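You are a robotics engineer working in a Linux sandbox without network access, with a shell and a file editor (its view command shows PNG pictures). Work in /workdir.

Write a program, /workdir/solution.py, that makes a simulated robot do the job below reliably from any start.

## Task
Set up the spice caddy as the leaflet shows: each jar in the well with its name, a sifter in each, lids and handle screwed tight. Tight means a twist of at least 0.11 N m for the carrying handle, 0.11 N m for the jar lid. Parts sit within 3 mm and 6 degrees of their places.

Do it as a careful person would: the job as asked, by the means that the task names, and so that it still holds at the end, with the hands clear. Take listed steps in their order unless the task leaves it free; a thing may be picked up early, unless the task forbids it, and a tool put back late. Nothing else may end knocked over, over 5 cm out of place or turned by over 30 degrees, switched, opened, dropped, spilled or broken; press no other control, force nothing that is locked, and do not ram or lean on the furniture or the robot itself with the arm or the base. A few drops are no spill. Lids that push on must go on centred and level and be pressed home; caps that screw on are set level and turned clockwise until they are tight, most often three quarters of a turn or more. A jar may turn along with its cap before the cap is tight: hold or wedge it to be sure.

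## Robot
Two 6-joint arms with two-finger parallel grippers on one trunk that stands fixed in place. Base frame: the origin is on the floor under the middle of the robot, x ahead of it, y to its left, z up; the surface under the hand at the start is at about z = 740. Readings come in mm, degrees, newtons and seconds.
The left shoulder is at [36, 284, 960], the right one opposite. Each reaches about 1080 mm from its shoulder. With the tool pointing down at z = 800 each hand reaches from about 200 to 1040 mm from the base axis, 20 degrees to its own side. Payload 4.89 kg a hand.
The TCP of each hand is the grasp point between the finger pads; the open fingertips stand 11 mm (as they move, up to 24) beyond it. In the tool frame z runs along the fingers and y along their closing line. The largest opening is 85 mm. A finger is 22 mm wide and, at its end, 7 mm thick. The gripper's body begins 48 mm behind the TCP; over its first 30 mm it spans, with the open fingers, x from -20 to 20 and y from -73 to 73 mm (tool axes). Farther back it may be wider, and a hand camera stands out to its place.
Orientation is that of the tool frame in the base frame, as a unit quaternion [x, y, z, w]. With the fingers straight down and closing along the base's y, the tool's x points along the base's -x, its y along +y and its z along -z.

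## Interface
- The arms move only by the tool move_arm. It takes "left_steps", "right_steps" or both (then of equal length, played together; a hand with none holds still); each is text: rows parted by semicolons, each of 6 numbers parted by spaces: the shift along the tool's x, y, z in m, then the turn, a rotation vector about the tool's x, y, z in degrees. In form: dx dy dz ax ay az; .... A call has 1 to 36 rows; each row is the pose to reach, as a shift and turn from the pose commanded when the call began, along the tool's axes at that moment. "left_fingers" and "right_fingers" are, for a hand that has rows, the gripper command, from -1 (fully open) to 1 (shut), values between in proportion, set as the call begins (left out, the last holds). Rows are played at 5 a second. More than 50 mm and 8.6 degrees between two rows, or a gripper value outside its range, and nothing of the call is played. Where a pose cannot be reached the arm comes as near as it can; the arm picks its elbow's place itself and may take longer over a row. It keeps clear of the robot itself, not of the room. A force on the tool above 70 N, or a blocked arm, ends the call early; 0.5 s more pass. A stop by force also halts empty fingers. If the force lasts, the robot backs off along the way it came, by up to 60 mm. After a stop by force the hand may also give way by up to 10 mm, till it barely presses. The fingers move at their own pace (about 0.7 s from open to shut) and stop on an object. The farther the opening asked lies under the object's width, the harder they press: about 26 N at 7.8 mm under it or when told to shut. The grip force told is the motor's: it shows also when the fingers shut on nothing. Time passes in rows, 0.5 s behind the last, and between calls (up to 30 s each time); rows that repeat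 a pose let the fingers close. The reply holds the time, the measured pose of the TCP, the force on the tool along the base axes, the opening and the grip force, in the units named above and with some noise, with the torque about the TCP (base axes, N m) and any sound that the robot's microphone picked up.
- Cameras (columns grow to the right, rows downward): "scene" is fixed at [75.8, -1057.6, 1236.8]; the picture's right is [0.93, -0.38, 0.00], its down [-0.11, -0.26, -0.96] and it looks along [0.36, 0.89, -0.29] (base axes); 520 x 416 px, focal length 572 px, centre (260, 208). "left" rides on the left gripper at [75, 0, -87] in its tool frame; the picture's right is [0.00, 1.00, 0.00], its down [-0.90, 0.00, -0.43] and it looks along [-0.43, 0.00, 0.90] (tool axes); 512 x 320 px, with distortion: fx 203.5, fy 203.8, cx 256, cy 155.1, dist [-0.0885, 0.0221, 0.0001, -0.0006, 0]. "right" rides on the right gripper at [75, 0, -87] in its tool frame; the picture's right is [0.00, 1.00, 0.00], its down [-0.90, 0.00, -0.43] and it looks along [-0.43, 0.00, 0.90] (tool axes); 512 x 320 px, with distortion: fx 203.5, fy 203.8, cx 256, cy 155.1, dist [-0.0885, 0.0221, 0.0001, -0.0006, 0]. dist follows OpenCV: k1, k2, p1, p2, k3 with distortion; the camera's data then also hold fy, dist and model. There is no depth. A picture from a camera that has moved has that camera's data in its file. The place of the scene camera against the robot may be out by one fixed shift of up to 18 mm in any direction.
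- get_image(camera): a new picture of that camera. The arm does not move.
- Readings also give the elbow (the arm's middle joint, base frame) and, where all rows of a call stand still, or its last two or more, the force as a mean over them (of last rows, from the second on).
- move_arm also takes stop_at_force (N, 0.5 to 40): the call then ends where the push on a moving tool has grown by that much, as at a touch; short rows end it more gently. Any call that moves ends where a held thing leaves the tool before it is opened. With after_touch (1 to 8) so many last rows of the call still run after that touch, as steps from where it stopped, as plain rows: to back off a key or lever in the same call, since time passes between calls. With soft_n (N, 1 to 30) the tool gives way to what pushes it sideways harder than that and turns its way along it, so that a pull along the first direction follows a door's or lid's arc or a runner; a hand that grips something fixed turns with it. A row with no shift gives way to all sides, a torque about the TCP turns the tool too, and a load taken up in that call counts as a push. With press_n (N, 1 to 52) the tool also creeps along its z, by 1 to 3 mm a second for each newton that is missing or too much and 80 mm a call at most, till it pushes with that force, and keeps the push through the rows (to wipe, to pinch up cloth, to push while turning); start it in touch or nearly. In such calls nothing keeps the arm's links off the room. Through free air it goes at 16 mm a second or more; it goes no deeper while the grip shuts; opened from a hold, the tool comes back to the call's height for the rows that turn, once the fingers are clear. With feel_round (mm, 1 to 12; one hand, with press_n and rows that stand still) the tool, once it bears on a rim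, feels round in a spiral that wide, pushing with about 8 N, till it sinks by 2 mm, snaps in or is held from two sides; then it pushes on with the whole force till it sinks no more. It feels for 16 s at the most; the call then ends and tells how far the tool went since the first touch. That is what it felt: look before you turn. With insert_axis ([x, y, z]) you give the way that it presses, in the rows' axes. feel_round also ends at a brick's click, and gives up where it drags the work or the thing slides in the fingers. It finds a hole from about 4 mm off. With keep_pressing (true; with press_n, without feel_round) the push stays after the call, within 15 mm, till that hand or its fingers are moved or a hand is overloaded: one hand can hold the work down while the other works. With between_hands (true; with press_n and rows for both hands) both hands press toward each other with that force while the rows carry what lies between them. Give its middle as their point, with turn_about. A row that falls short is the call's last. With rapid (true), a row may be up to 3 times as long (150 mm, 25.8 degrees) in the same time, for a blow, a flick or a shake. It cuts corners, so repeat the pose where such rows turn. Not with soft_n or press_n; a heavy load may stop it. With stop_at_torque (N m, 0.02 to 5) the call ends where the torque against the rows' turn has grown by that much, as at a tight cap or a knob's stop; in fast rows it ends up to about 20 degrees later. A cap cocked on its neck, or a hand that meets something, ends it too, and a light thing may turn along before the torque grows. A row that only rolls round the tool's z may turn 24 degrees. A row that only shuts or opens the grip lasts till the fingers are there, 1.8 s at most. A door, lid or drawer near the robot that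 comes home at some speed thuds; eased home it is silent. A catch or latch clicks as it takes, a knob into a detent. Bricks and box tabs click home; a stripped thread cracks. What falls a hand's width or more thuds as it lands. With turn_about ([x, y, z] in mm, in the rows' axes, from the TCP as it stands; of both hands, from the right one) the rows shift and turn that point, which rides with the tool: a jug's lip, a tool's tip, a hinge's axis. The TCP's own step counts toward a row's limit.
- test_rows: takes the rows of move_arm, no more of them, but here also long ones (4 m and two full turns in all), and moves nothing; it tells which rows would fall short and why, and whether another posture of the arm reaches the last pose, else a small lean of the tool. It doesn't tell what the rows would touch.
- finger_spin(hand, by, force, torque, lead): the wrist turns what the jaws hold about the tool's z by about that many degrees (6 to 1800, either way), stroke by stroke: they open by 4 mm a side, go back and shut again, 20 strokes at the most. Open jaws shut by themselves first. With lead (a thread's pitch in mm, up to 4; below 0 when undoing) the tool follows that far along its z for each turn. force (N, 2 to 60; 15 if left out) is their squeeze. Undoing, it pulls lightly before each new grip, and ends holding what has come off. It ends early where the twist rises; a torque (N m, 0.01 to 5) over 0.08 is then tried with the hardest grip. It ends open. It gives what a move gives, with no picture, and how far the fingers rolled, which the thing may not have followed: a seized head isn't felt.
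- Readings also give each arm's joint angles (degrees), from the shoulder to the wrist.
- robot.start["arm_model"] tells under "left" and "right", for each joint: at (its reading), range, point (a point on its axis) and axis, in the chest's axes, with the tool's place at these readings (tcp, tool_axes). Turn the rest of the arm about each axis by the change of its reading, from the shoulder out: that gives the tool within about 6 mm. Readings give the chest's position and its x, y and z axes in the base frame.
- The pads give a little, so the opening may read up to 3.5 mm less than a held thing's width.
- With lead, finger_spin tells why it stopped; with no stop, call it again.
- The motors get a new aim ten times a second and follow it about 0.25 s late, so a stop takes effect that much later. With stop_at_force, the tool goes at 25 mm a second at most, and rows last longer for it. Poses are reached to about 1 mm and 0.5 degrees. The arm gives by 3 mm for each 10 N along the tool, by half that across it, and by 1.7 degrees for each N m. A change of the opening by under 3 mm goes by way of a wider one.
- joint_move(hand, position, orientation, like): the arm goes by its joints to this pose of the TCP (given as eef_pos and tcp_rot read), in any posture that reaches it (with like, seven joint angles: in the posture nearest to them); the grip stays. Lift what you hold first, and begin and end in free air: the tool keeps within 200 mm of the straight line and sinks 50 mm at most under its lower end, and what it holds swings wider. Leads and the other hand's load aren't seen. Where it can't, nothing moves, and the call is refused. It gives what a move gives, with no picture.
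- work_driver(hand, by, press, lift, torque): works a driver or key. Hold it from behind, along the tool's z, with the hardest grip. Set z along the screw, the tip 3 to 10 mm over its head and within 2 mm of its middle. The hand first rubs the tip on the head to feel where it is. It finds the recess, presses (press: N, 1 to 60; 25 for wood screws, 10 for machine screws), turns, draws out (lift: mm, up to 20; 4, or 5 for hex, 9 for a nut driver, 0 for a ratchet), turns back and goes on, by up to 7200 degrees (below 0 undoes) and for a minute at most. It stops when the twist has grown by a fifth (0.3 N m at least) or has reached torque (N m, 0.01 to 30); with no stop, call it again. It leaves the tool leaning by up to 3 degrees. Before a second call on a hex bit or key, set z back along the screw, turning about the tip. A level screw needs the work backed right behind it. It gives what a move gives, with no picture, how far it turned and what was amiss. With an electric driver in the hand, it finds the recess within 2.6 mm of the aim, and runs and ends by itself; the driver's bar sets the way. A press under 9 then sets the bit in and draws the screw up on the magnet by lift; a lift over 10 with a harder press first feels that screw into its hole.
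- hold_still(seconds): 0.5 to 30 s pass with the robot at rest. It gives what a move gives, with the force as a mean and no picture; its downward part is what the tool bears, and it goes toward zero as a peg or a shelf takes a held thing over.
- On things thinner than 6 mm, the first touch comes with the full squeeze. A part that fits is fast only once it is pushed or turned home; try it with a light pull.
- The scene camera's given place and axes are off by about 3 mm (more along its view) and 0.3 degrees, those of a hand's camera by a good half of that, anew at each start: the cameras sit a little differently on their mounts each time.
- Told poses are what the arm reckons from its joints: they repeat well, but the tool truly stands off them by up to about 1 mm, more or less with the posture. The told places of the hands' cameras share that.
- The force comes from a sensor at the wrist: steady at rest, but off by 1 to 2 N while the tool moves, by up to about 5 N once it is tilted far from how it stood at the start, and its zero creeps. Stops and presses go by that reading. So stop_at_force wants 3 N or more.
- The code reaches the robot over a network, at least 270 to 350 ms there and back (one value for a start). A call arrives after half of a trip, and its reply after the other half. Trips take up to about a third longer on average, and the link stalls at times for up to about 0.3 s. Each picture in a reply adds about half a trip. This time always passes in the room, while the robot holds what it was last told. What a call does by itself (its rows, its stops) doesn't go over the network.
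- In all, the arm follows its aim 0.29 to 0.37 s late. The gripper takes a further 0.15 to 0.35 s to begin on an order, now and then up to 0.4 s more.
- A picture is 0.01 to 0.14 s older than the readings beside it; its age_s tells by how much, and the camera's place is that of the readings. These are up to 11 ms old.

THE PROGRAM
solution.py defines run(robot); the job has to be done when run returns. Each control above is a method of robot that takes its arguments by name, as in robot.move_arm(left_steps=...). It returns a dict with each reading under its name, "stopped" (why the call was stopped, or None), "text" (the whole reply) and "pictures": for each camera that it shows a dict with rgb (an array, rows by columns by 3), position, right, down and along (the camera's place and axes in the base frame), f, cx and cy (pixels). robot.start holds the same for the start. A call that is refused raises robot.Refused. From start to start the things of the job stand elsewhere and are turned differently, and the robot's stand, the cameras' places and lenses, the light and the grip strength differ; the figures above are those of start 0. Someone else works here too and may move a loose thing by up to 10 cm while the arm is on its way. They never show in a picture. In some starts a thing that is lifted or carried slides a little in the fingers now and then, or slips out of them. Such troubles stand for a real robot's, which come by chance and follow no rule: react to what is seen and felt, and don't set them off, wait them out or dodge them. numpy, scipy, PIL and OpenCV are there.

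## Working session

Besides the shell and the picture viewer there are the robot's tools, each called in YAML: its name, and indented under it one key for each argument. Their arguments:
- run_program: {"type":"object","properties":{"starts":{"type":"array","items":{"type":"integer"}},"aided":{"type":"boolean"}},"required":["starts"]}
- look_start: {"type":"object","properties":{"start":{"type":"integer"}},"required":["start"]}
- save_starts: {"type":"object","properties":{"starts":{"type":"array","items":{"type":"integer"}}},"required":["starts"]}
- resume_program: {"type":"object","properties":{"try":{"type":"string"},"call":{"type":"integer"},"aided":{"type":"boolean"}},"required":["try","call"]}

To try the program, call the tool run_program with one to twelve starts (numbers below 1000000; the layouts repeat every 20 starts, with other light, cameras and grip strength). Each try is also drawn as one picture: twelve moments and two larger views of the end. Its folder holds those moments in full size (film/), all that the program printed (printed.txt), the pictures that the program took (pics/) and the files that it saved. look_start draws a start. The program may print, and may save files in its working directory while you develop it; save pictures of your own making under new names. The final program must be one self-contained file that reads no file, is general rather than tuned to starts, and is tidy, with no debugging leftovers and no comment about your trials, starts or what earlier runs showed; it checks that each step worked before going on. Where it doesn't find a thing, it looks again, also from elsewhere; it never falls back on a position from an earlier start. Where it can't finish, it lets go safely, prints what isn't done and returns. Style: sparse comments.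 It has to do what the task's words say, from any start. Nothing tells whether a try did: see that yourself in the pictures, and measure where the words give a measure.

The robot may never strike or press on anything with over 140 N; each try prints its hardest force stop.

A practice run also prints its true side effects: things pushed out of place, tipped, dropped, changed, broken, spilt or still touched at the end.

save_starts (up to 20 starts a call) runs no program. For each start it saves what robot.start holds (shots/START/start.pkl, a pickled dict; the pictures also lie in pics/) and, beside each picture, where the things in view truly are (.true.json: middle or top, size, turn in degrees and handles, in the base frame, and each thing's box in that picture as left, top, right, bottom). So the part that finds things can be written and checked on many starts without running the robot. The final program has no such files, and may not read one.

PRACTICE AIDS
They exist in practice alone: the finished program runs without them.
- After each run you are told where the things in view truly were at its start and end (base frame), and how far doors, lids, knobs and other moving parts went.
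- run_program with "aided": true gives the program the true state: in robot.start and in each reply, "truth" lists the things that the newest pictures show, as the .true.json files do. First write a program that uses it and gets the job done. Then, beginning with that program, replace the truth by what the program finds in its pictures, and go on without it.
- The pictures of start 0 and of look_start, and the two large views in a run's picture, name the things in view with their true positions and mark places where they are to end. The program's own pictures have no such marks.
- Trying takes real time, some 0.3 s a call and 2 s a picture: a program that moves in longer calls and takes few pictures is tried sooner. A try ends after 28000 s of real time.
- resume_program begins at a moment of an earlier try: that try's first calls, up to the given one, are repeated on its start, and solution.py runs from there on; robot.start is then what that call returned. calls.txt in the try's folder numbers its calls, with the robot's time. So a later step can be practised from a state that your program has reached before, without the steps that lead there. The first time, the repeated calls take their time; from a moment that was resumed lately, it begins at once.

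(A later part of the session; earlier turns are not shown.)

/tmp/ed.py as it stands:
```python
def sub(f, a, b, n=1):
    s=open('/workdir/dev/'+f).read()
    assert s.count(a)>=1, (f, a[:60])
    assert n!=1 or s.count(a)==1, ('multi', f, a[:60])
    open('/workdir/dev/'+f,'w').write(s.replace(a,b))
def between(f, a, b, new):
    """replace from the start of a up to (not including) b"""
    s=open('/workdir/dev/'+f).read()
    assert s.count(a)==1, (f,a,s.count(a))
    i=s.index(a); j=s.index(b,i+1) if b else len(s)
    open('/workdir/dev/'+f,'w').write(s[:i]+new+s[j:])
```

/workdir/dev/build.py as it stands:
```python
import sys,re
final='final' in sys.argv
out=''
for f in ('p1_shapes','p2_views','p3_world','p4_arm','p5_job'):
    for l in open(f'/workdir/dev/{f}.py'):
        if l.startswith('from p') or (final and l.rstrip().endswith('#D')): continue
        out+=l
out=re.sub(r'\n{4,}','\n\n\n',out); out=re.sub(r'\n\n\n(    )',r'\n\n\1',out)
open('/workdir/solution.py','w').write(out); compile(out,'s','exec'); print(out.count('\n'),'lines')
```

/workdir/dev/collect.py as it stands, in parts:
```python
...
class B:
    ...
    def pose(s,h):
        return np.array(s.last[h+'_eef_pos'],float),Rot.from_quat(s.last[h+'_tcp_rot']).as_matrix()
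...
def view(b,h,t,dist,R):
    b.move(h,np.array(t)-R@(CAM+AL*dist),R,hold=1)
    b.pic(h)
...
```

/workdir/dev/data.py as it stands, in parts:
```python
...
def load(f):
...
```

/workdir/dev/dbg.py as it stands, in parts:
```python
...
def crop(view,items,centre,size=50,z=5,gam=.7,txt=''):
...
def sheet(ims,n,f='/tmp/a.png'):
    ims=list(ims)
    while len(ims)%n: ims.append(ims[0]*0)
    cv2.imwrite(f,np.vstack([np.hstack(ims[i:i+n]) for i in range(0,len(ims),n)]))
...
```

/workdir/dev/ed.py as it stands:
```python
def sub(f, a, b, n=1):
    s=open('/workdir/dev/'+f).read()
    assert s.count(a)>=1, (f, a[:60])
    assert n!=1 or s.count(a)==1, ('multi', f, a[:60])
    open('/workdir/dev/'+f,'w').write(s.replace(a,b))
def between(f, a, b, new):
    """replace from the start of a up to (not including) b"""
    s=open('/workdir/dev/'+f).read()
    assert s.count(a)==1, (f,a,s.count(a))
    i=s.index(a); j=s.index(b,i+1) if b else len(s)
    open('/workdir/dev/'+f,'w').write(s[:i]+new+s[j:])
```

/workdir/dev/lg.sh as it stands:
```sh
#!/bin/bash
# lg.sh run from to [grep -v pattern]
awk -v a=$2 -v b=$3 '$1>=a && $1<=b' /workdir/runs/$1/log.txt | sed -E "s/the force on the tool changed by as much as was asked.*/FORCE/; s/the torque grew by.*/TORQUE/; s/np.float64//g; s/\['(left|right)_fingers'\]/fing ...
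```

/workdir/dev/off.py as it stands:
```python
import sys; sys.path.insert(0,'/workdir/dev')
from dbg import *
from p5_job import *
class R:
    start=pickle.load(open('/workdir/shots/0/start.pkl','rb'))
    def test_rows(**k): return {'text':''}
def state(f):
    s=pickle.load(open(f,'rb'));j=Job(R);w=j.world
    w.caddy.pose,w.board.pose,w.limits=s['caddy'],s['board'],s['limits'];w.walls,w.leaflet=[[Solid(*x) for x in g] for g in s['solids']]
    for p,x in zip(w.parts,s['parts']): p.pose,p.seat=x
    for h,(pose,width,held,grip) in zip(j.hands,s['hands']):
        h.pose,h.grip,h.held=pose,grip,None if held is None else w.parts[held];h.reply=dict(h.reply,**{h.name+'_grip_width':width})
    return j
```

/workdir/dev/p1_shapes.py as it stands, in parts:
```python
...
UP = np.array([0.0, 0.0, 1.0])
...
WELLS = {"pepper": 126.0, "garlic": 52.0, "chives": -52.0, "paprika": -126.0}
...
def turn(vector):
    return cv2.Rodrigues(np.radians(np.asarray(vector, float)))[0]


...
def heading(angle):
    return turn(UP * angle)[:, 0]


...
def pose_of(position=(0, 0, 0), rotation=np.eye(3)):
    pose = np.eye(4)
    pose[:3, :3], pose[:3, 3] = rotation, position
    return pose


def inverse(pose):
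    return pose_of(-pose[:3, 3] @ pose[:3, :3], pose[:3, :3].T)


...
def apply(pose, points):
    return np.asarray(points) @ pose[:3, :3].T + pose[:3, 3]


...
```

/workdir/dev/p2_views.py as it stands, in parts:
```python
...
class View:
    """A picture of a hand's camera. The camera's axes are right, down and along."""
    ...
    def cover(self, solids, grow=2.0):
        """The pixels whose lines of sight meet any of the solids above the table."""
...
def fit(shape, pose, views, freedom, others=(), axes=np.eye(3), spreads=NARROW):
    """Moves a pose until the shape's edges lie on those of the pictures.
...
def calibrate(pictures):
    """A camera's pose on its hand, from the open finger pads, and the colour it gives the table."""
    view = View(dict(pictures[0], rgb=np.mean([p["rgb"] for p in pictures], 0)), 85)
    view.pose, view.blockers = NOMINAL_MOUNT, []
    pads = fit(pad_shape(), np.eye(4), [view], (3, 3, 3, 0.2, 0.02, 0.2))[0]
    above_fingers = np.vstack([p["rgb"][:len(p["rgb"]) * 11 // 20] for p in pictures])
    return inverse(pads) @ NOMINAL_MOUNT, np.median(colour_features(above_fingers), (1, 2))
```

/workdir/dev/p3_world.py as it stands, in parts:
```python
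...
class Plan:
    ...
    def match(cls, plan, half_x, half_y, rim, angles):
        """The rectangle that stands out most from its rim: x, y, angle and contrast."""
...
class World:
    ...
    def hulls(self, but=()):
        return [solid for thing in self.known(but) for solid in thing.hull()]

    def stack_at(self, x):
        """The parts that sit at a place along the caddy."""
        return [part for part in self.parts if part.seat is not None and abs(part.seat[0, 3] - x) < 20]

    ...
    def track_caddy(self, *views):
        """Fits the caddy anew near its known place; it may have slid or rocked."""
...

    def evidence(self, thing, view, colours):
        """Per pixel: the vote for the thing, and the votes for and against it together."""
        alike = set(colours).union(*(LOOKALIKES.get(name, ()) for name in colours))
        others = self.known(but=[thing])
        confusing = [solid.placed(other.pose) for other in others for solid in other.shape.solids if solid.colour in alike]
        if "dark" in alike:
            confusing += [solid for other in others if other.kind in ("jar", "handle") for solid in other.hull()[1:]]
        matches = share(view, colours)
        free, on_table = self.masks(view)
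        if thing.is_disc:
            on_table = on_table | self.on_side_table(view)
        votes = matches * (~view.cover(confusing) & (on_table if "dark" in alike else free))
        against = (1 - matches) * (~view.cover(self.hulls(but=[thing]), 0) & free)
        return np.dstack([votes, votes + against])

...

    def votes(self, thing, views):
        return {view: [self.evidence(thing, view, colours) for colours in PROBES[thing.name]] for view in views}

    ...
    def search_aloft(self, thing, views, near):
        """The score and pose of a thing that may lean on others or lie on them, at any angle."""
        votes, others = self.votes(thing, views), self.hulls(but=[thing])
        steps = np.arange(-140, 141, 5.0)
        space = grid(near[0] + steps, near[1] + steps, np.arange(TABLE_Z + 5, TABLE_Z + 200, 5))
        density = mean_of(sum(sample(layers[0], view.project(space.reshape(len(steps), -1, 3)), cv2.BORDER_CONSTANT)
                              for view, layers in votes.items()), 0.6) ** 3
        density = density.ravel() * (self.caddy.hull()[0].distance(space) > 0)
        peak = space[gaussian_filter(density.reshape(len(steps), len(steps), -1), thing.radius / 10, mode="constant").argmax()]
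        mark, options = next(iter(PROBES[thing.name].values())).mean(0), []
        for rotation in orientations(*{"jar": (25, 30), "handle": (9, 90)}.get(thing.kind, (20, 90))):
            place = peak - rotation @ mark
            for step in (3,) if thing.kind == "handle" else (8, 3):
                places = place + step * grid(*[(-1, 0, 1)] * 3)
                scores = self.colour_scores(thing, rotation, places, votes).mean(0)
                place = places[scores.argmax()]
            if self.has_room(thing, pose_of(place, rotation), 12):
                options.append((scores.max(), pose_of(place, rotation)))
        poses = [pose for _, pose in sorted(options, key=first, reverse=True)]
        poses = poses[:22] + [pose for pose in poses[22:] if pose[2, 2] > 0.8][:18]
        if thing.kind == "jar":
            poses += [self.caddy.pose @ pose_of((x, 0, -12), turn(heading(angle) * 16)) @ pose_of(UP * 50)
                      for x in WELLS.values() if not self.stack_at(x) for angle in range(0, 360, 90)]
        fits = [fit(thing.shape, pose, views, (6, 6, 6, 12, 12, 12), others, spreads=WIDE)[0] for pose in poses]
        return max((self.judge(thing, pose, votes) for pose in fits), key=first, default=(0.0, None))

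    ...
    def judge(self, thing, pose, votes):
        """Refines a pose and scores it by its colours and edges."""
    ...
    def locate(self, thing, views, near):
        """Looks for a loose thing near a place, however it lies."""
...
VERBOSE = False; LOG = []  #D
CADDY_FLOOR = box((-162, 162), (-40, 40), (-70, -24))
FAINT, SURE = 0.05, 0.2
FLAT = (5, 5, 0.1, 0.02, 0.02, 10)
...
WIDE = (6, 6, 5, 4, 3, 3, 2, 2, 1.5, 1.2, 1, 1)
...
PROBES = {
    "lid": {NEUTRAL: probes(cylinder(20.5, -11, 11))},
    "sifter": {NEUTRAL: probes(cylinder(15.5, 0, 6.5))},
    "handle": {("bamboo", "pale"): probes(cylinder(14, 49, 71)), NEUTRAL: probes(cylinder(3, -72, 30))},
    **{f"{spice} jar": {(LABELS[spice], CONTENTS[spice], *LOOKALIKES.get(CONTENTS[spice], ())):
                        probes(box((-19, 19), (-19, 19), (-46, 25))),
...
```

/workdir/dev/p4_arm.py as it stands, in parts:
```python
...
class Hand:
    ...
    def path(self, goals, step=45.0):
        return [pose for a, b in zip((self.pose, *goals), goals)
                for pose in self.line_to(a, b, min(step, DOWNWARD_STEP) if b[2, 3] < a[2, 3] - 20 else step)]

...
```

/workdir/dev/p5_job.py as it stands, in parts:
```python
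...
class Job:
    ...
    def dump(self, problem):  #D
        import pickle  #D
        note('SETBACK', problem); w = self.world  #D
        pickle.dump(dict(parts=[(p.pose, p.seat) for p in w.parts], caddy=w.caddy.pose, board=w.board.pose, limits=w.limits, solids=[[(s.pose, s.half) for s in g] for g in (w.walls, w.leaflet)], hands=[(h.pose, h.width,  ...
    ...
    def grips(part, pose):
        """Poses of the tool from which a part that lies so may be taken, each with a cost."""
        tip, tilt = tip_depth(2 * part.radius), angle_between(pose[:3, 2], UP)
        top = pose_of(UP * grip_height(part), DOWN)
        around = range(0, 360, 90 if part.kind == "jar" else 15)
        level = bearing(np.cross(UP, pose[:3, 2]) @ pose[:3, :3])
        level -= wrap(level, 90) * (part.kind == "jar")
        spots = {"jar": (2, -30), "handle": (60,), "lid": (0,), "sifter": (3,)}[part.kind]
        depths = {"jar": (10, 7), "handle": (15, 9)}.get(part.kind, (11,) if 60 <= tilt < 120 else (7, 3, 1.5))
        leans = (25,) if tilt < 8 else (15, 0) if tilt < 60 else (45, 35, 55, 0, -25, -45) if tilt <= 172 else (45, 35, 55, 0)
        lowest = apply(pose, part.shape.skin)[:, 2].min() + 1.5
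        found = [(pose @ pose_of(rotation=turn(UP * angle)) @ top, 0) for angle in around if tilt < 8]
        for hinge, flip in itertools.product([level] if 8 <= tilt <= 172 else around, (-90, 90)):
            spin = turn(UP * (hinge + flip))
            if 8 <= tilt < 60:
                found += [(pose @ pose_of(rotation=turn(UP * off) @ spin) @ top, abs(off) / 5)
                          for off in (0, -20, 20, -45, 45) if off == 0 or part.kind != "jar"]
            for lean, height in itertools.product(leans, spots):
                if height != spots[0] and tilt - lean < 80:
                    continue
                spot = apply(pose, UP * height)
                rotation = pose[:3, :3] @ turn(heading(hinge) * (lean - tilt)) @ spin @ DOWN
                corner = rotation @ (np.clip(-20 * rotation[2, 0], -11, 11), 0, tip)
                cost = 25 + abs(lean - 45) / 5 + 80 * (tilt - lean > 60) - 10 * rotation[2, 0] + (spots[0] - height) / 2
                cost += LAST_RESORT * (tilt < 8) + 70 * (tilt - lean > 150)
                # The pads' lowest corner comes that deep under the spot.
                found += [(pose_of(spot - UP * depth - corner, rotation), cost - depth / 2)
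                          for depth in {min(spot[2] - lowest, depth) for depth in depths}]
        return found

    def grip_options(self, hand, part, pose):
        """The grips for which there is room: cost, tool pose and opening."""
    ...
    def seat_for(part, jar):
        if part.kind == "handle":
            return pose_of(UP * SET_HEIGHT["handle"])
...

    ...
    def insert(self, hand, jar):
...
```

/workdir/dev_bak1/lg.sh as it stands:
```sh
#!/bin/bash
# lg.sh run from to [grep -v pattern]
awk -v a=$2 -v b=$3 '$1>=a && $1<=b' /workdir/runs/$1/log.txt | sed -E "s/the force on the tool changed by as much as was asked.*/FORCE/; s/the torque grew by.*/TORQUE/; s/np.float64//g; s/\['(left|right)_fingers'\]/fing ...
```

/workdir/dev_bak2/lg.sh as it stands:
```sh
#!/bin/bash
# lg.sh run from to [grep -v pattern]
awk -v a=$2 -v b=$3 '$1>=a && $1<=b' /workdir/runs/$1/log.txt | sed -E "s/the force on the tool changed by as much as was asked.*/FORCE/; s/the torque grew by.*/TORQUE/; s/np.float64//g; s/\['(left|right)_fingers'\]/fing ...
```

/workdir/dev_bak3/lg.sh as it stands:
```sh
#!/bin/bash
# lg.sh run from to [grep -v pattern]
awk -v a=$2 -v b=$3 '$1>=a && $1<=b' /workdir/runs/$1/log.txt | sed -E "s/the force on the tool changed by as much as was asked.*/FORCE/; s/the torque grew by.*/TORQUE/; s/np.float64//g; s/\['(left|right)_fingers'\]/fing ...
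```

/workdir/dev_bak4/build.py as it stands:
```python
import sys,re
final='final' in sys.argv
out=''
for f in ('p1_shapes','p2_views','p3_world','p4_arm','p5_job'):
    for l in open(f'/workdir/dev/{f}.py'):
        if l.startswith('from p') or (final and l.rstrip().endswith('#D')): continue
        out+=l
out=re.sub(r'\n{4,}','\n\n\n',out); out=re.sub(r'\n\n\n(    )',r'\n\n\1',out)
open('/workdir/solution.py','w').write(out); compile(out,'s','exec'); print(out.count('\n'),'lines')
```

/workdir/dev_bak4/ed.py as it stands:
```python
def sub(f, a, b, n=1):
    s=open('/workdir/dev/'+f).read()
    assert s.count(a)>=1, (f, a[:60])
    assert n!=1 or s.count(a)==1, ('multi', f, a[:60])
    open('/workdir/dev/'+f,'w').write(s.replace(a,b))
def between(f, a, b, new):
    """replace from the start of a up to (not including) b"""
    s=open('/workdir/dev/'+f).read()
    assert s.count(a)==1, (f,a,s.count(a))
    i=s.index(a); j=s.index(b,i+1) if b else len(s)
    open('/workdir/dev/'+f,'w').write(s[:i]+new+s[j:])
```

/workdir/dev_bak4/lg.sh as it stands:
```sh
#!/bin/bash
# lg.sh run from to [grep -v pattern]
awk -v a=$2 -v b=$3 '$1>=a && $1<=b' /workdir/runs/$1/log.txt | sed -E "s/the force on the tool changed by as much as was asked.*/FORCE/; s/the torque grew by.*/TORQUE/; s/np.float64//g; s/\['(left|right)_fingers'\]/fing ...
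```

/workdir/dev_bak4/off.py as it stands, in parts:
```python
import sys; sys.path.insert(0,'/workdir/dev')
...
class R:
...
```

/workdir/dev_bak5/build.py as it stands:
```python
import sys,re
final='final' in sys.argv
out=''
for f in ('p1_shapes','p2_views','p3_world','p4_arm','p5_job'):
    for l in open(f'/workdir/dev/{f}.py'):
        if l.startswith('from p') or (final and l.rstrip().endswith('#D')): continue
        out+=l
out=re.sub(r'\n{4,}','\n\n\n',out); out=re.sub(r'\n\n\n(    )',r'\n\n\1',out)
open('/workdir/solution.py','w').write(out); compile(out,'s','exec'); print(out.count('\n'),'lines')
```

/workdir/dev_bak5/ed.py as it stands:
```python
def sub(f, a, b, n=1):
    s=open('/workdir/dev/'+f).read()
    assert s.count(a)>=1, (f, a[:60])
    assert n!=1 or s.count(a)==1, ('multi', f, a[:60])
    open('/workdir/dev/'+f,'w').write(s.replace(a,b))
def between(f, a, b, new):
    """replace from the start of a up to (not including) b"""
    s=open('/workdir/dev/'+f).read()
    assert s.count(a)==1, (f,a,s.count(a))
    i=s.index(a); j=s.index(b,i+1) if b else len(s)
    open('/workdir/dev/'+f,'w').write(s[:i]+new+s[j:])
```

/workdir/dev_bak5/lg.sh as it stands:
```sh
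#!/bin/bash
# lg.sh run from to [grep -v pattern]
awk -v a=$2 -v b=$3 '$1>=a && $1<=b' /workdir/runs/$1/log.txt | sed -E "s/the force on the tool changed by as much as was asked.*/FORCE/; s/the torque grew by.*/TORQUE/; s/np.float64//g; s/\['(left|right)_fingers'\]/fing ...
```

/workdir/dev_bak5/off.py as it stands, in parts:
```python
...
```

```bash
cd /workdir; F="pic |seated|fing |track_caddy|turned|torque|hover|rocked|STEP|plan_place|find_caddy|found |stop_at"; dev/lg.sh 027_start9 600 1600 "$F" 150 | grep -A60 "garlic jar slipped" | tail -42; ls runs/027_start9/*.pkl | xargs -n1 basename | tr '\n' ' '
```

```text
 818 left force [612.9 28.2 973.3] F [0.1 -0.7 -1.4] Tz 0.000 w 44.0 22.3 
 818 INJECT drop jar 56.24311428451953 [15.8 4.9]
 823 left force [612.9 27.9 1033.4] F [0.0 -0.5 -0.5] Tz -0.020 w 56.4 0.1 
 825 SETBACK the garlic jar slipped out of the fingers
 842 locate garlic jar 0.07 0.03 False [0.9 0.0 -0.4 766.7 -16.2 868.4]
 879 left force [357.1 367.9 1198.6] F [-0.1 -0.6 -1.1] Tz -0.010 w 84.8 0.1 
 930 left force [359.6 369.8 1199.8] F [-0.1 -0.6 -0.6] Tz 0.010 w 84.8 0.2 
 985 left force [359.9 368.7 1200.4] F [0.3 -0.7 -0.8] Tz 0.010 w 84.8 0.1 
 994 locate garlic jar 0.07 0.01 False [1.0 -0.2 0.0 747.2 -169.8 858.7]
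 1039 locate garlic jar 0.07 0.00 False [-0.1 -0.6 0.8 604.7 15.9 817.6]
 1068 left force [359.5 371.1 1197.3] F [-0.1 -1.0 -0.7] Tz -0.010 w 84.8 0.0 
 1078 locate garlic jar 0.07 0.02 False [-0.2 -0.1 1.0 581.6 21.6 821.7]
 1093 locate garlic jar 0.07 0.00 False [0.2 -0.1 1.0 606.9 14.6 814.8]
 1133 locate garlic jar 0.07 0.03 False [0.2 -0.9 -0.4 817.7 -11.5 838.1]
 1173 locate garlic jar 0.07 0.01 False [-0.0 0.2 1.0 614.0 -79.0 821.2]
 1208 locate garlic jar 0.07 0.02 False [0.2 0.1 1.0 599.5 -66.0 811.8]
 1235 locate garlic jar 0.07 0.19 False [0.6 -0.1 -0.8 599.6 23.9 813.1]
 1235 TRUE inspect garlic jar [575.0, 22.0, 811.0] err [24.6 1.9 2.1] tilt 139.5/75 yaw -177.2/-177
 1235 plan_pick garlic jar left 77 56.0 tilt 139
 1254 track garlic jar [-3.6 -0.7 -0.0] 0.03
 1254 search garlic jar [-3.6 -0.7 -0.0] 0.03
 1264 locate garlic jar 0.07 0.01 False [0.8 -0.1 -0.5 717.1 -22.6 906.3]
 1264 SETBACK the garlic jar is not where it was
 1374 locate garlic jar 0.07 0.00 False [0.9 0.5 0.1 745.9 -160.7 859.6]
 1398 locate garlic jar 0.07 0.00 False [-0.1 -0.6 0.8 603.8 16.3 820.3]
 1419 locate garlic jar 0.07 0.04 False [-0.4 -0.1 0.9 582.8 22.8 814.6]
 1432 locate garlic jar 0.07 0.00 False [0.1 -0.1 1.0 608.1 14.4 815.8]
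 1450 locate garlic jar 0.07 0.03 False [0.2 -0.9 -0.4 818.0 -11.6 837.6]
 1471 locate garlic jar 0.07 0.00 False [0.0 -0.2 -1.0 465.4 171.2 834.0]
 1490 locate garlic jar 0.07 0.19 False [0.6 -0.1 -0.8 599.7 24.1 813.2]
 1490 TRUE inspect garlic jar [575.0, 22.0, 811.0] err [24.7 2.1 2.2] tilt 139.3/75 yaw -177.6/-177
 1490 plan_pick garlic jar left 154 70.0 tilt 139
 1514 track garlic jar [-1.4 -1.8 -0.0] 0.16
 1514 TRUE pick garlic jar [575.0, 22.0, 811.0] err [23.2 0.3 2.2] tilt 139.3/75 yaw -176.7/-177
 1519 left force [570.3 25.1 848.8] F [-0.8 0.8 0.4] Tz -0.100 w 70.0 0.0 
 1524 grip garlic jar [0.3 -0.0 0.0] [0.0 -3.7 -0.0] ['0.38', '0.38']
 1524 TRUE held garlic jar [565.0, 25.0, 850.0] err [23.5 -1.3 3.3] tilt 143.0/74 yaw 2.9/-176
 1524 SETBACK there is no free spot for the garlic jar
 1531 grip garlic jar [-0.3 -0.0 -0.0] [0.0 -0.4 -0.0] ['0.35', '0.38']
 1531 TRUE held garlic jar [530.0, 28.0, 886.0] err [22.6 -0.8 2.9] tilt 143.4/74 yaw 2.8/-176
 1531 SETBACK there is no free spot for the garlic jar
 1539 left force [525.2 29.5 859.4] F [-0.3 0.2 -0.4] Tz -0.040 w 44.4 22.9 ["15 : FORCE
shots.pkl state109.pkl state1263.pkl state152.pkl state1524.pkl state1531.pkl state258.pkl state260.pkl state354.pkl state63.pkl state641.pkl state824.pkl 
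```

```bash
cd /workdir; F="pic |seated|fing |track_caddy|turned|torque|hover|rocked|STEP|plan_place|find_caddy|found |stop_at| force |locate|  search"; for s in 4 14 17; do echo == $s; dev/lg.sh 027_start$s 0 1600 "$F" 150 | grep -A100 "chives jar slipped" | head -24; done
```

```text
== 4
 494 SETBACK the chives jar slipped out of the fingers
 636 TRUE inspect chives jar [626.0, 9.0, 829.0] err [3.3 10.2 -15.2] tilt 40.4/40 yaw -48.9/-47
 636 SETBACK the chives jar could not be reached
 659 TRUE inspect chives jar [626.0, 9.0, 829.0] err [3.2 11.2 -15.2] tilt 40.4/40 yaw -46.6/-47
 659 SETBACK the chives jar could not be reached
 789 TRUE inspect chives jar [626.0, 9.0, 829.0] err [0.3 19.1 -16.4] tilt 47.0/40 yaw -40.4/-47
 789 SETBACK the chives jar could not be reached
 814 TRUE inspect chives jar [626.0, 9.0, 829.0] err [0.4 18.7 -16.4] tilt 47.0/40 yaw -42.3/-47
 814 SETBACK the chives jar could not be reached
 835 TRUE inspect chives jar [626.0, 9.0, 829.0] err [0.4 18.1 -16.4] tilt 47.0/40 yaw -43.7/-47
 835 SETBACK the chives jar could not be reached
 965 TRUE inspect chives jar [626.0, 9.0, 829.0] err [9.7 8.4 -22.3] tilt 134.0/40 yaw -151.4/-47
 980 plan_pick chives jar left 181 56.0 tilt 134
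 987 track chives jar [-7.6 10.0 -0.0] 0.21
 987 TRUE pick chives jar [626.0, 9.0, 829.0] err [2.1 18.3 -22.3] tilt 134.0/40 yaw -155.0/-47
 993 plan_pick chives jar right 145 70.0 tilt 134
 1000 track chives jar [1.2 -1.3 0.0] 0.08
 1000 TRUE pick chives jar [626.0, 9.0, 829.0] err [3.2 17.1 -22.3] tilt 134.0/40 yaw -156.0/-47
 1010 grip chives jar [6.1 0.0 -1.4] [0.0 4.2 -0.0] ['0.13', '0.27']
 1010 TRUE held chives jar [616.0, 14.0, 868.0] err [0.8 12.1 -18.0] tilt 130.4/38 yaw -88.3/-45
 1010 SETBACK there is no free spot for the chives jar
 1017 grip chives jar [0.7 2.6 8.7] [0.0 7.8 -0.0] ['0.14', '0.23']
 1017 TRUE held chives jar [588.0, 39.0, 899.0] err [3.3 3.9 -20.4] tilt 123.8/50 yaw -94.5/-36
 1017 SETBACK there is no free spot for the chives jar
== 14
 478 SETBACK the chives jar slipped out of the fingers
 499 TRUE inspect chives jar [522.0, 83.0, 827.0] err [1.8 -0.1 0.8] tilt 23.6/24 yaw -158.6/-159
 499 SETBACK the chives jar could not be reached
 520 TRUE inspect chives jar [522.0, 83.0, 827.0] err [1.9 -0.1 0.8] tilt 23.6/24 yaw -158.6/-159
 520 SETBACK the chives jar could not be reached
 617 TRUE inspect chives jar [522.0, 83.0, 827.0] err [1.8 -0.3 1.4] tilt 23.6/24 yaw -158.7/-159
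 617 SETBACK the chives jar could not be reached
 638 TRUE inspect chives jar [522.0, 83.0, 827.0] err [1.8 0.1 1.4] tilt 23.6/24 yaw -158.4/-159
 638 SETBACK the chives jar could not be reached
 659 TRUE inspect chives jar [522.0, 83.0, 827.0] err [1.8 -0.1 1.4] tilt 23.6/24 yaw -158.2/-159
 659 SETBACK the chives jar could not be reached
 759 TRUE inspect chives jar [522.0, 83.0, 827.0] err [2.0 -0.1 0.9] tilt 23.6/24 yaw -158.5/-159
 759 SETBACK the chives jar could not be reached
== 17
 646 SETBACK the chives jar slipped out of the fingers
 662 TRUE inspect chives jar [564.0, 195.0, 816.0] err [-5.0 0.6 2.2] tilt 114.6/52 yaw 170.3/177
 662 plan_pick chives jar left -32 70.0 tilt 115
 677 track chives jar [0.5 1.2 0.0] 0.03
 677 search chives jar [0.5 1.2 0.0] 0.03
 686 TRUE inspect chives jar [564.0, 195.0, 816.0] err [-4.5 0.7 2.2] tilt 114.6/52 yaw 169.0/177
 686 plan_pick chives jar left -31 70.0 tilt 115
 702 track chives jar [0.3 0.1 -0.0] 0.03
 702 search chives jar [0.3 0.1 -0.0] 0.03
 711 TRUE inspect chives jar [564.0, 195.0, 816.0] err [-4.3 0.9 2.2] tilt 114.6/52 yaw 169.1/177
 711 plan_pick chives jar left -31 70.0 tilt 115
 728 track chives jar [0.1 1.7 -0.0] 0.03
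 728 search chives jar [0.1 1.7 -0.0] 0.03
 737 TRUE inspect chives jar [564.0, 195.0, 816.0] err [-4.4 0.7 2.2] tilt 114.6/52 yaw 169.5/177
 737 plan_pick chives jar left -31 70.0 tilt 115
 753 track chives jar [0.3 -0.8 0.0] 0.03
 753 search chives jar [0.3 -0.8 0.0] 0.03
 762 TRUE inspect chives jar [564.0, 195.0, 816.0] err [-4.4 0.6 2.2] tilt 114.6/52 yaw 169.0/177
 762 plan_pick chives jar left -31 70.0 tilt 115
 781 track chives jar [-0.2 -0.4 0.0] 0.03
 781 search chives jar [-0.2 -0.4 0.0] 0.03
 790 TRUE inspect chives jar [564.0, 195.0, 816.0] err [-4.6 1.0 2.2] tilt 114.6/52 yaw 169.3/177
 790 plan_pick chives jar left -32 70.0 tilt 115
 807 track chives jar [0.4 -1.3 0.0] 0.03
```

```bash
cd /workdir/dev; nproc; cat > ev4.py <<'E'
import os; os.environ['OMP_NUM_THREADS']=os.environ['OPENBLAS_NUM_THREADS']='1'
import sys; sys.path.insert(0,"/workdir/dev")
from off import *
import re,glob,time,multiprocessing as mp
cv2.setNumThreads(1)
NM={'handle':'carrying handle','lid':'jar lid','sifter':'sifter insert'}
def cases():
    out=[]
    for d in sorted(glob.glob('/workdir/runs/02[0-9]_*')):
        if not os.path.exists(d+'/log.txt'): continue
        L=open(d+'/log.txt').read().split('\n');sh=None
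        for i,l in enumerate(L):
            m=re.match(r'\s*(\d+) SETBACK the (handle|\w+ jar) slipped',l)
            if m:
                f=[x for k in (0,1) if os.path.exists(x:=f'{d}/state{int(m[1])-k}.pkl')]
                if not f: continue
                sh=sh or pickle.load(open(d+'/shots.pkl','rb'))
                n=[int(q[1]) for x in L[i:] if (q:=re.match(r'\s*\d+ pic (\d+)',x))][:3]
                t=[t for k in n for t in sh[k]['truth'] or [] if t['name']==NM.get(m[2],m[2])]
                if len(t)>1 and t[-1]['centre'][2]>700 and np.allclose(t[0]['centre'],t[-1]['centre'],atol=2):
                    h=sh[n[0]]['hand']
                    out.append(dict(f=f[0],name=m[2],pics=[sh[k] for k in n],cam=calibrate([s for s in sh[:12] if s['hand']==h]),t=t[-1]))
    return out
def setup(c):
    job=state(c['f']);w=job.world;views=[View(p,p['width'],*c['cam']) for p in c['pics']]
    part=[p for p in w.parts if p.name==c['name']][0];w.track_caddy(*views)
    return job,w,views,part,np.mean([v.tool[:3,3] for v in views],0)
def one(c):
    job,w,views,part,near=setup(c);t=c['t'];t0=time.time()
    seat=job.seat_for(part,part)
    if np.linalg.norm((w.caddy.pose@seat)[:3,3]-t['centre'])<5: return None
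    w.locate(part,views,near)
    s=f"{c['i']} {c['f'][14:-4]} {c['name']} at {apply(inverse(w.caddy.pose),t['centre']).round()} tilt {t['tilt']} "
    if part.pose is None: return 'BAD '+s+'none'
    e=np.linalg.norm(part.centre-t['centre']);n=sum(len(job.grip_options(h,part,part.pose)) for h in job.hands)
    return ('BAD ' if e>8 or abs(part.tilt-t['tilt'])>10 else 'ok  ' if n else 'NOG ')+s+'err %.0f tilt %.0f grips %d (%.0fs)'%(e,part.tilt,n,time.time()-t0)
if not os.path.exists('/tmp/c4.pkl'): pickle.dump(cases(),open('/tmp/c4.pkl','wb'))
C=pickle.load(open('/tmp/c4.pkl','rb'))
for i,c in enumerate(C): c['i']=i
if __name__=='__main__':
    R=[r for r in mp.Pool().map(one,C,1) if r]
    print('\n'.join(r for r in R if r[:2]!='ok' or len(sys.argv)>1),len(R))
E
time python3 ev4.py
```

```text
2
NOG 6 022_start59/state248 chives jar at [-191.00  -42.00    3.00] tilt 46 err 5 tilt 42 grips 0 (6s)
NOG 10 026_start13/state190 garlic jar at [55.00  8.00 38.00] tilt 15 err 1 tilt 15 grips 0 (11s)
BAD 17 026_start2/state62 handle at [-63.00 -55.00  -5.00] tilt 107 err 23 tilt 88 grips 0 (5s)
BAD 18 026_start3/state62 handle at [ 246.00 -145.00  -18.00] tilt 87 none
BAD 25 027_start11/state234 handle at [-186.00    6.00   -2.00] tilt 106 none
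BAD 26 027_start11/state477 handle at [-84.00 -20.00  12.00] tilt 87 none
BAD 31 027_start12/state746 chives jar at [-52.00  22.00  22.00] tilt 73 err 10 tilt 98 grips 60 (12s)
NOG 37 027_start14/state477 chives jar at [-39.00  -1.00  40.00] tilt 24 err 2 tilt 24 grips 0 (8s)
BAD 44 027_start17/state65 handle at [69.00 61.00 -4.00] tilt 103 err 19 tilt 87 grips 40 (5s)
BAD 47 027_start17/state646 chives jar at [-51.00  20.00  24.00] tilt 52 none
BAD 53 027_start20/state68 handle at [-187.00 -229.00  -35.00] tilt 87 none
BAD 62 027_start4/state494 chives jar at [-40.00  13.00  42.00] tilt 40 none
BAD 64 027_start6/state148 handle at [-79.00 -20.00  13.00] tilt 91 none
BAD 66 027_start8/state195 handle at [ 137.00 -148.00  -30.00] tilt 92 none
BAD 68 027_start8/state659 chives jar at [-53.00 -24.00  23.00] tilt 74 err 23 tilt 131 grips 12 (11s)
NOG 69 027_start9/state63 handle at [-26.00  66.00 -23.00] tilt 87 err 2 tilt 87 grips 0 (7s)
BAD 73 027_start9/state824 garlic jar at [52.00 24.00 23.00] tilt 75 err 7 tilt 150 grips 40 (12s) 55
real	3m53.893s
user	7m22.437s
sys	0m4.747s
```

```bash
cd /workdir/dev; cat > /tmp/e.py <<'E'
import sys; sys.path.insert(0,"/workdir/dev")
from ed import *
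f='p5_job.py'
sub(f,'''for off in (0, -20, 20, -45, 45) if off == 0 or part.kind != "jar"]''','''for off in (0, -20, 20, -45, 45, 90) if off % 90 == 0 or part.kind != "jar"]''')
sub(f,'(15, 0) if tilt < 60','(15, 0, -25) if tilt < 60')
f='p3_world.py'
sub(f,'''            poses += [self.caddy.pose @ pose_of((x, 0, -12), turn(heading(angle) * 16)) @ pose_of(UP * 50)
                      for x in WELLS.values() if not self.stack_at(x) for angle in range(0, 360, 90)]
''','''            poses += [self.caddy.pose @ pose_of((x, 0, 0), turn(UP * angle)) @ cocked
                      for x in WELLS.values() if not self.stack_at(x) for angle in range(0, 360, 45) for cocked in COCKED]
''')
sub(f,'''FAINT, SURE''','''# Ways for a jar to lie with its foot in a well.
COCKED = [pose_of((out, 0, up), turn((0, lean, 0))) for out, up, lean in ((11, 38, 18), (19, 34, 45), (23, 23, 73))]
FAINT, SURE''')
E
python3 /tmp/e.py; sed -i "s/R=\[r for r in mp.Pool().map(one,C,1) if r\]/R=[r for r in mp.Pool().map(one,[c for c in C if 'jar' in c['name']],1) if r]/" ev4.py; time python3 ev4.py
```

```text
NOG 6 022_start59/state248 chives jar at [-191.00  -42.00    3.00] tilt 46 err 5 tilt 42 grips 0 (12s)
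BAD 47 027_start17/state646 chives jar at [-51.00  20.00  24.00] tilt 52 none
BAD 62 027_start4/state494 chives jar at [-40.00  13.00  42.00] tilt 40 none
BAD 73 027_start9/state824 garlic jar at [52.00 24.00 23.00] tilt 75 err 7 tilt 150 grips 40 (25s) 27
real	4m2.695s
user	7m50.020s
sys	0m1.720s
```

```bash
cd /workdir/dev; cat > /tmp/t.py <<'E'
import sys; sys.path.insert(0,"/workdir/dev")
from ev4 import *
ims=[]
for i in (47,62,73):
    c=C[i];job,w,views,part,near=setup(c);t=c['t'];votes=w.votes(part,views);others=w.hulls(but=[part])
    res=[fit(part.shape,pose_of(t['centre'],turn(UP*a)@turn((0,t['tilt'],0))@turn(UP*s)),views,(3,3,3,12,12,12),others,spreads=WIDE) for a in range(0,360,20) for s in (0,30,60)]
    p,a,n=max(res,key=second);p3_world.VERBOSE=1;print(i,(inverse(w.caddy.pose)@p).round(2),a,w.caddy.tilt,[ (x['centre'],x['tilt']) for x in c['pics'][0]['truth'] if x['name']=='spice caddy'],w.judge(part,p,votes)[0]);p3_world.VERBOSE=0
    ims+=[crop(v,[(part.shape,p)],t['centre'],55,3) for v in views]
sheet(ims,3)
E
python3 /tmp/t.py
```

```text
     chives jar [565.44 195.00 816.23] [ 0.78 -0.10  0.62] 0.89 0.41 799
47 [[ -0.00  -1.00   0.00 -51.52]
 [  0.44  -0.00   0.90  21.67]
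 [ -0.90   0.00   0.44  23.80]
 [  0.00   0.00   0.00   1.00]] 0.4096384285569911 12.35826594556154 [([546.0, 147.0, 775.0], 12)] 0.20985871411267581
     chives jar [625.38   9.47 829.46] [-0.16 -0.62  0.77] 0.88 0.50 712
62 [[  0.22  -0.78   0.58 -40.31]
 [  0.87   0.43   0.25  11.95]
 [ -0.44   0.45   0.77  42.39]
 [  0.00   0.00   0.00   1.00]] 0.5030048585666548 2.4572839013135868 [([596.0, -18.0, 773.0], 3)] 0.2900819024827309
     garlic jar [576.15  21.68 809.53] [-0.97 -0.04  0.25] 0.60 0.45 826
73 [[-0.03 -1.00  0.00 51.33]
 [ 0.25 -0.00  0.97 22.98]
 [-0.97  0.03  0.25 21.95]
 [ 0.00  0.00  0.00  1.00]] 0.4486997293341436 0.16276251589979995 [([600.0, -29.0, 775.0], 0)] 0.164871886333161
```

View /tmp/a.png

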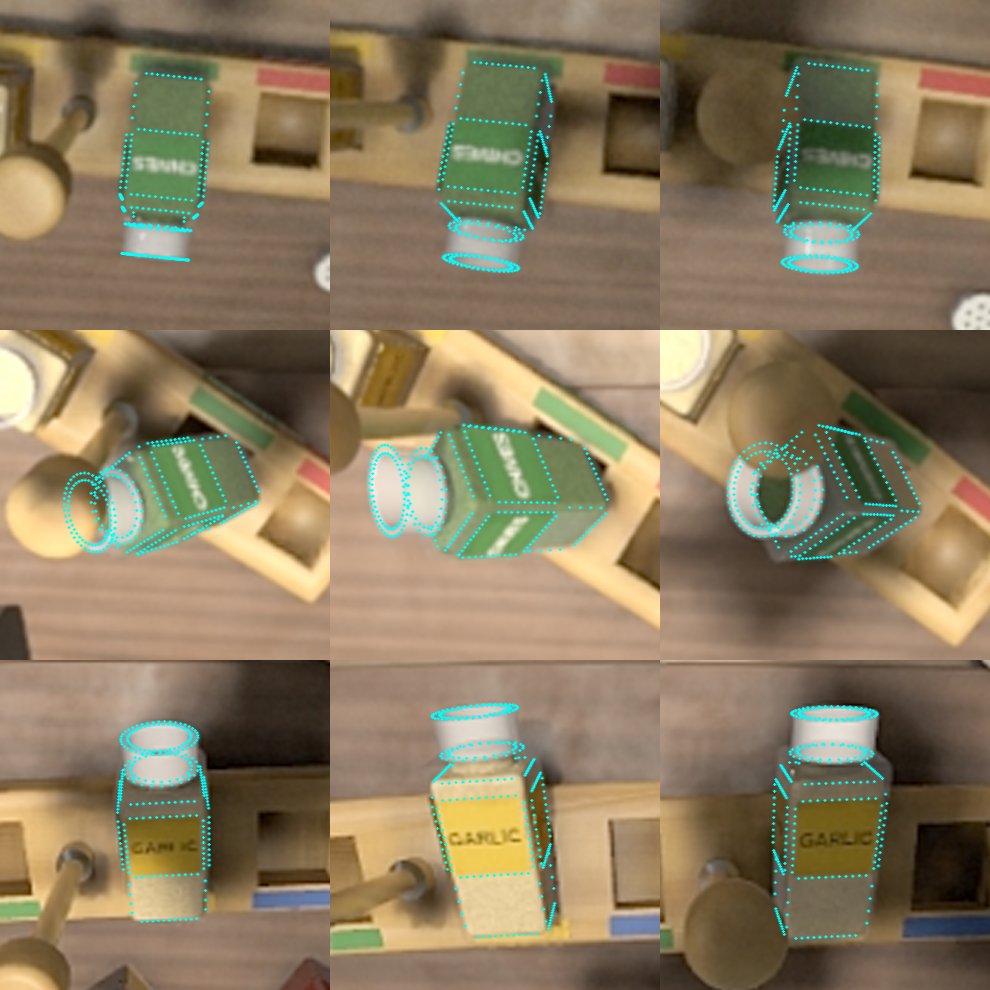

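```bash
cd /workdir/dev; cat > /tmp/e.py <<'E'
import sys; sys.path.insert(0,"/workdir/dev")
from ed import *
f='p3_world.py'
sub(f,'def evidence(self, thing, view, colours):','def evidence(self, thing, view, colours, behind):')
sub(f,'(~view.cover(self.hulls(but=[thing]), 0) & free)','(~view.cover(self.hulls(but=[thing, *behind]), 0) & free)')
sub(f,'''    def votes(self, thing, views):
        return {view: [self.evidence(thing, view, colours) for''','''    def votes(self, thing, views, behind=()):
        return {view: [self.evidence(thing, view, colours, behind) for''')
sub(f,'votes, others = self.votes(thing, views), self.hulls(but=[thing])','votes, others = self.votes(thing, views, behind=[self.caddy]), self.hulls(but=[thing])')
sub(f,'''        mark, options = next(iter(PROBES[thing.name].values())).mean(0), []
        for rotation in orientations''','''        if VERBOSE: print('peak', peak)  #D
        mark, options = next(iter(PROBES[thing.name].values())).mean(0), []
        for rotation in orientations''')
E
python3 /tmp/e.py; cat > /tmp/t.py <<'E'
import sys; sys.path.insert(0,"/workdir/dev")
from ev4 import *
import io,contextlib
for i in map(int,sys.argv[1:]):
    c=C[i];job,w,views,part,near=setup(c);t=c['t'];p3_world.VERBOSE=1;b=io.StringIO()
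    with contextlib.redirect_stdout(b): s,p=w.search_aloft(part,views,near)
    L=b.getvalue().split('\n')[:-1];print(i,t['centre'],t['tilt'],L[0],s,p[:3,2:].T.ravel())
    for k,l in sorted(enumerate(L[1:]),key=lambda x:-float(x[1].split()[-3])*(float(x[1].split()[-2])-.17))[:5]: print(k,l)
E
python3 /tmp/t.py 47 62 73
```

```text
47 [564.0, 195.0, 816.0] 52 peak [540.13 198.69 815.00] 0.14262902438805475 [  0.22  -0.21  -0.95 535.24 201.84 809.66]
1      chives jar [559.04 195.41 818.11] [ 0.91 -0.06 -0.42] 0.81 0.35 591
10      chives jar [535.24 201.84 809.66] [ 0.22 -0.21 -0.95] 0.63 0.40 314
0      chives jar [565.07 195.12 816.77] [ 0.99 -0.10  0.02] 0.77 0.33 757
4      chives jar [564.98 195.06 816.93] [ 0.99 -0.10  0.01] 0.77 0.33 754
67      chives jar [566.27 194.70 820.87] [ 0.91 -0.10  0.41] 0.73 0.33 769
62 [626.0, 9.0, 829.0] 40 peak [628.87  29.79 810.00] 0.22837852793996763 [ -0.16  -0.62   0.77 625.36   9.48 829.48]
4      chives jar [625.36   9.48 829.48] [-0.16 -0.62  0.77] 0.70 0.50 712
1      chives jar [625.78  17.57 799.34] [ 0.30 -0.55 -0.77] 0.75 0.32 412
8      chives jar [626.12  22.32 820.13] [-0.58  0.67  0.46] 0.66 0.33 866
11      chives jar [617.27  13.04 812.56] [-0.12 -0.14 -0.98] 0.71 0.31 389
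3      chives jar [624.69   9.37 810.72] [ 0.26 -0.65 -0.71] 0.69 0.31 449
73 [575.0, 22.0, 811.0] 75 peak [477.88 -11.45 840.00] 0.16152665189059057 [ -0.97  -0.05   0.25 576.15  22.39 809.73]
67      garlic jar [576.15  22.39 809.73] [-0.97 -0.05  0.25] 0.60 0.44 845
1      garlic jar [469.80   3.64 840.92] [-0.01 -0.14 -0.99] 0.14 0.27 85
3      garlic jar [467.15   1.55 836.39] [-0.12 -0.20 -0.97] 0.15 0.23 162
66      garlic jar [583.27  20.74 821.24] [-0.80  0.05  0.60] 0.03 0.30 874
20      garlic jar [467.81 -13.06 816.41] [-0.06 -0.04 -1.00] 0.14 0.19 164
```

```bash
cd /workdir/dev; python3 build.py final; python3 lint.py; wc -l ../solution.py; ls /workdir
```

```text
2048 lines
attrs never read set()
long lines >120: 43 >130: 4 max 143
2048 ../solution.py
dev
dev_bak1
dev_bak2
dev_bak3
dev_bak4
dev_bak5
pics
runs
shots
solution.py
start0
```

```bash
cd /workdir/dev; cat ev4.py; cat build.py
```

```text
import os; os.environ['OMP_NUM_THREADS']=os.environ['OPENBLAS_NUM_THREADS']='1'
import sys; sys.path.insert(0,"/workdir/dev")
from off import *
import re,glob,time,multiprocessing as mp
cv2.setNumThreads(1)
NM={'handle':'carrying handle','lid':'jar lid','sifter':'sifter insert'}
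def cases():
    out=[]
    for d in sorted(glob.glob('/workdir/runs/02[0-9]_*')):
        if not os.path.exists(d+'/log.txt'): continue
        L=open(d+'/log.txt').read().split('\n');sh=None
        for i,l in enumerate(L):
            m=re.match(r'\s*(\d+) SETBACK the (handle|\w+ jar) slipped',l)
            if m:
                f=[x for k in (0,1) if os.path.exists(x:=f'{d}/state{int(m[1])-k}.pkl')]
                if not f: continue
                sh=sh or pickle.load(open(d+'/shots.pkl','rb'))
                n=[int(q[1]) for x in L[i:] if (q:=re.match(r'\s*\d+ pic (\d+)',x))][:3]
                t=[t for k in n for t in sh[k]['truth'] or [] if t['name']==NM.get(m[2],m[2])]
                if len(t)>1 and t[-1]['centre'][2]>700 and np.allclose(t[0]['centre'],t[-1]['centre'],atol=2):
                    h=sh[n[0]]['hand']
                    out.append(dict(f=f[0],name=m[2],pics=[sh[k] for k in n],cam=calibrate([s for s in sh[:12] if s['hand']==h]),t=t[-1]))
    return out
def setup(c):
    job=state(c['f']);w=job.world;views=[View(p,p['width'],*c['cam']) for p in c['pics']]
    part=[p for p in w.parts if p.name==c['name']][0];w.track_caddy(*views)
    return job,w,views,part,np.mean([v.tool[:3,3] for v in views],0)
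def one(c):
    job,w,views,part,near=setup(c);t=c['t'];t0=time.time()
    seat=job.seat_for(part,part)
    if np.linalg.norm((w.caddy.pose@seat)[:3,3]-t['centre'])<5: return None
    w.locate(part,views,near)
    s=f"{c['i']} {c['f'][14:-4]} {c['name']} at {apply(inverse(w.caddy.pose),t['centre']).round()} tilt {t['tilt']} "
    if part.pose is None: return 'BAD '+s+'none'
    e=np.linalg.norm(part.centre-t['centre']);n=sum(len(job.grip_options(h,part,part.pose)) for h in job.hands)
    return ('BAD ' if e>8 or abs(part.tilt-t['tilt'])>10 else 'ok  ' if n else 'NOG ')+s+'err %.0f tilt %.0f grips %d (%.0fs)'%(e,part.tilt,n,time.time()-t0)
if not os.path.exists('/tmp/c4.pkl'): pickle.dump(cases(),open('/tmp/c4.pkl','wb'))
C=pickle.load(open('/tmp/c4.pkl','rb'))
for i,c in enumerate(C): c['i']=i
if __name__=='__main__':
    R=[r for r in mp.Pool().map(one,[c for c in C if 'jar' in c['name']],1) if r]
    print('\n'.join(r for r in R if r[:2]!='ok' or len(sys.argv)>1),len(R))
import sys,re
final='final' in sys.argv
out=''
for f in ('p1_shapes','p2_views','p3_world','p4_arm','p5_job'):
    for l in open(f'/workdir/dev/{f}.py'):
        if l.startswith('from p') or (final and l.rstrip().endswith('#D')): continue
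        out+=l
out=re.sub(r'\n{4,}','\n\n\n',out); out=re.sub(r'\n\n\n(    )',r'\n\n\1',out)
open('/workdir/solution.py','w').write(out); compile(out,'s','exec'); print(out.count('\n'),'lines')
```

```bash
cd /workdir/dev; sed -i "s/\[c for c in C if 'jar' in c\['name'\]\]/C/" ev4.py; time timeout 570 python3 ev4.py
```

```text
NOG 6 022_start59/state248 chives jar at [-191.00  -42.00    3.00] tilt 46 err 5 tilt 42 grips 0 (11s)
BAD 17 026_start2/state62 handle at [-63.00 -55.00  -5.00] tilt 107 err 23 tilt 88 grips 0 (5s)
BAD 18 026_start3/state62 handle at [ 246.00 -145.00  -18.00] tilt 87 none
BAD 25 027_start11/state234 handle at [-186.00    6.00   -2.00] tilt 106 none
BAD 26 027_start11/state477 handle at [-84.00 -20.00  12.00] tilt 87 none
BAD 44 027_start17/state65 handle at [69.00 61.00 -4.00] tilt 103 err 19 tilt 87 grips 40 (6s)
BAD 47 027_start17/state646 chives jar at [-51.00  20.00  24.00] tilt 52 err 30 tilt 162 grips 40 (24s)
BAD 53 027_start20/state68 handle at [-187.00 -229.00  -35.00] tilt 87 none
BAD 64 027_start6/state148 handle at [-79.00 -20.00  13.00] tilt 91 none
BAD 66 027_start8/state195 handle at [ 137.00 -148.00  -30.00] tilt 92 none
NOG 69 027_start9/state63 handle at [-26.00  66.00 -23.00] tilt 87 err 2 tilt 87 grips 0 (5s) 55
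real	5m25.568s
user	10m31.558s
sys	0m2.724s
```

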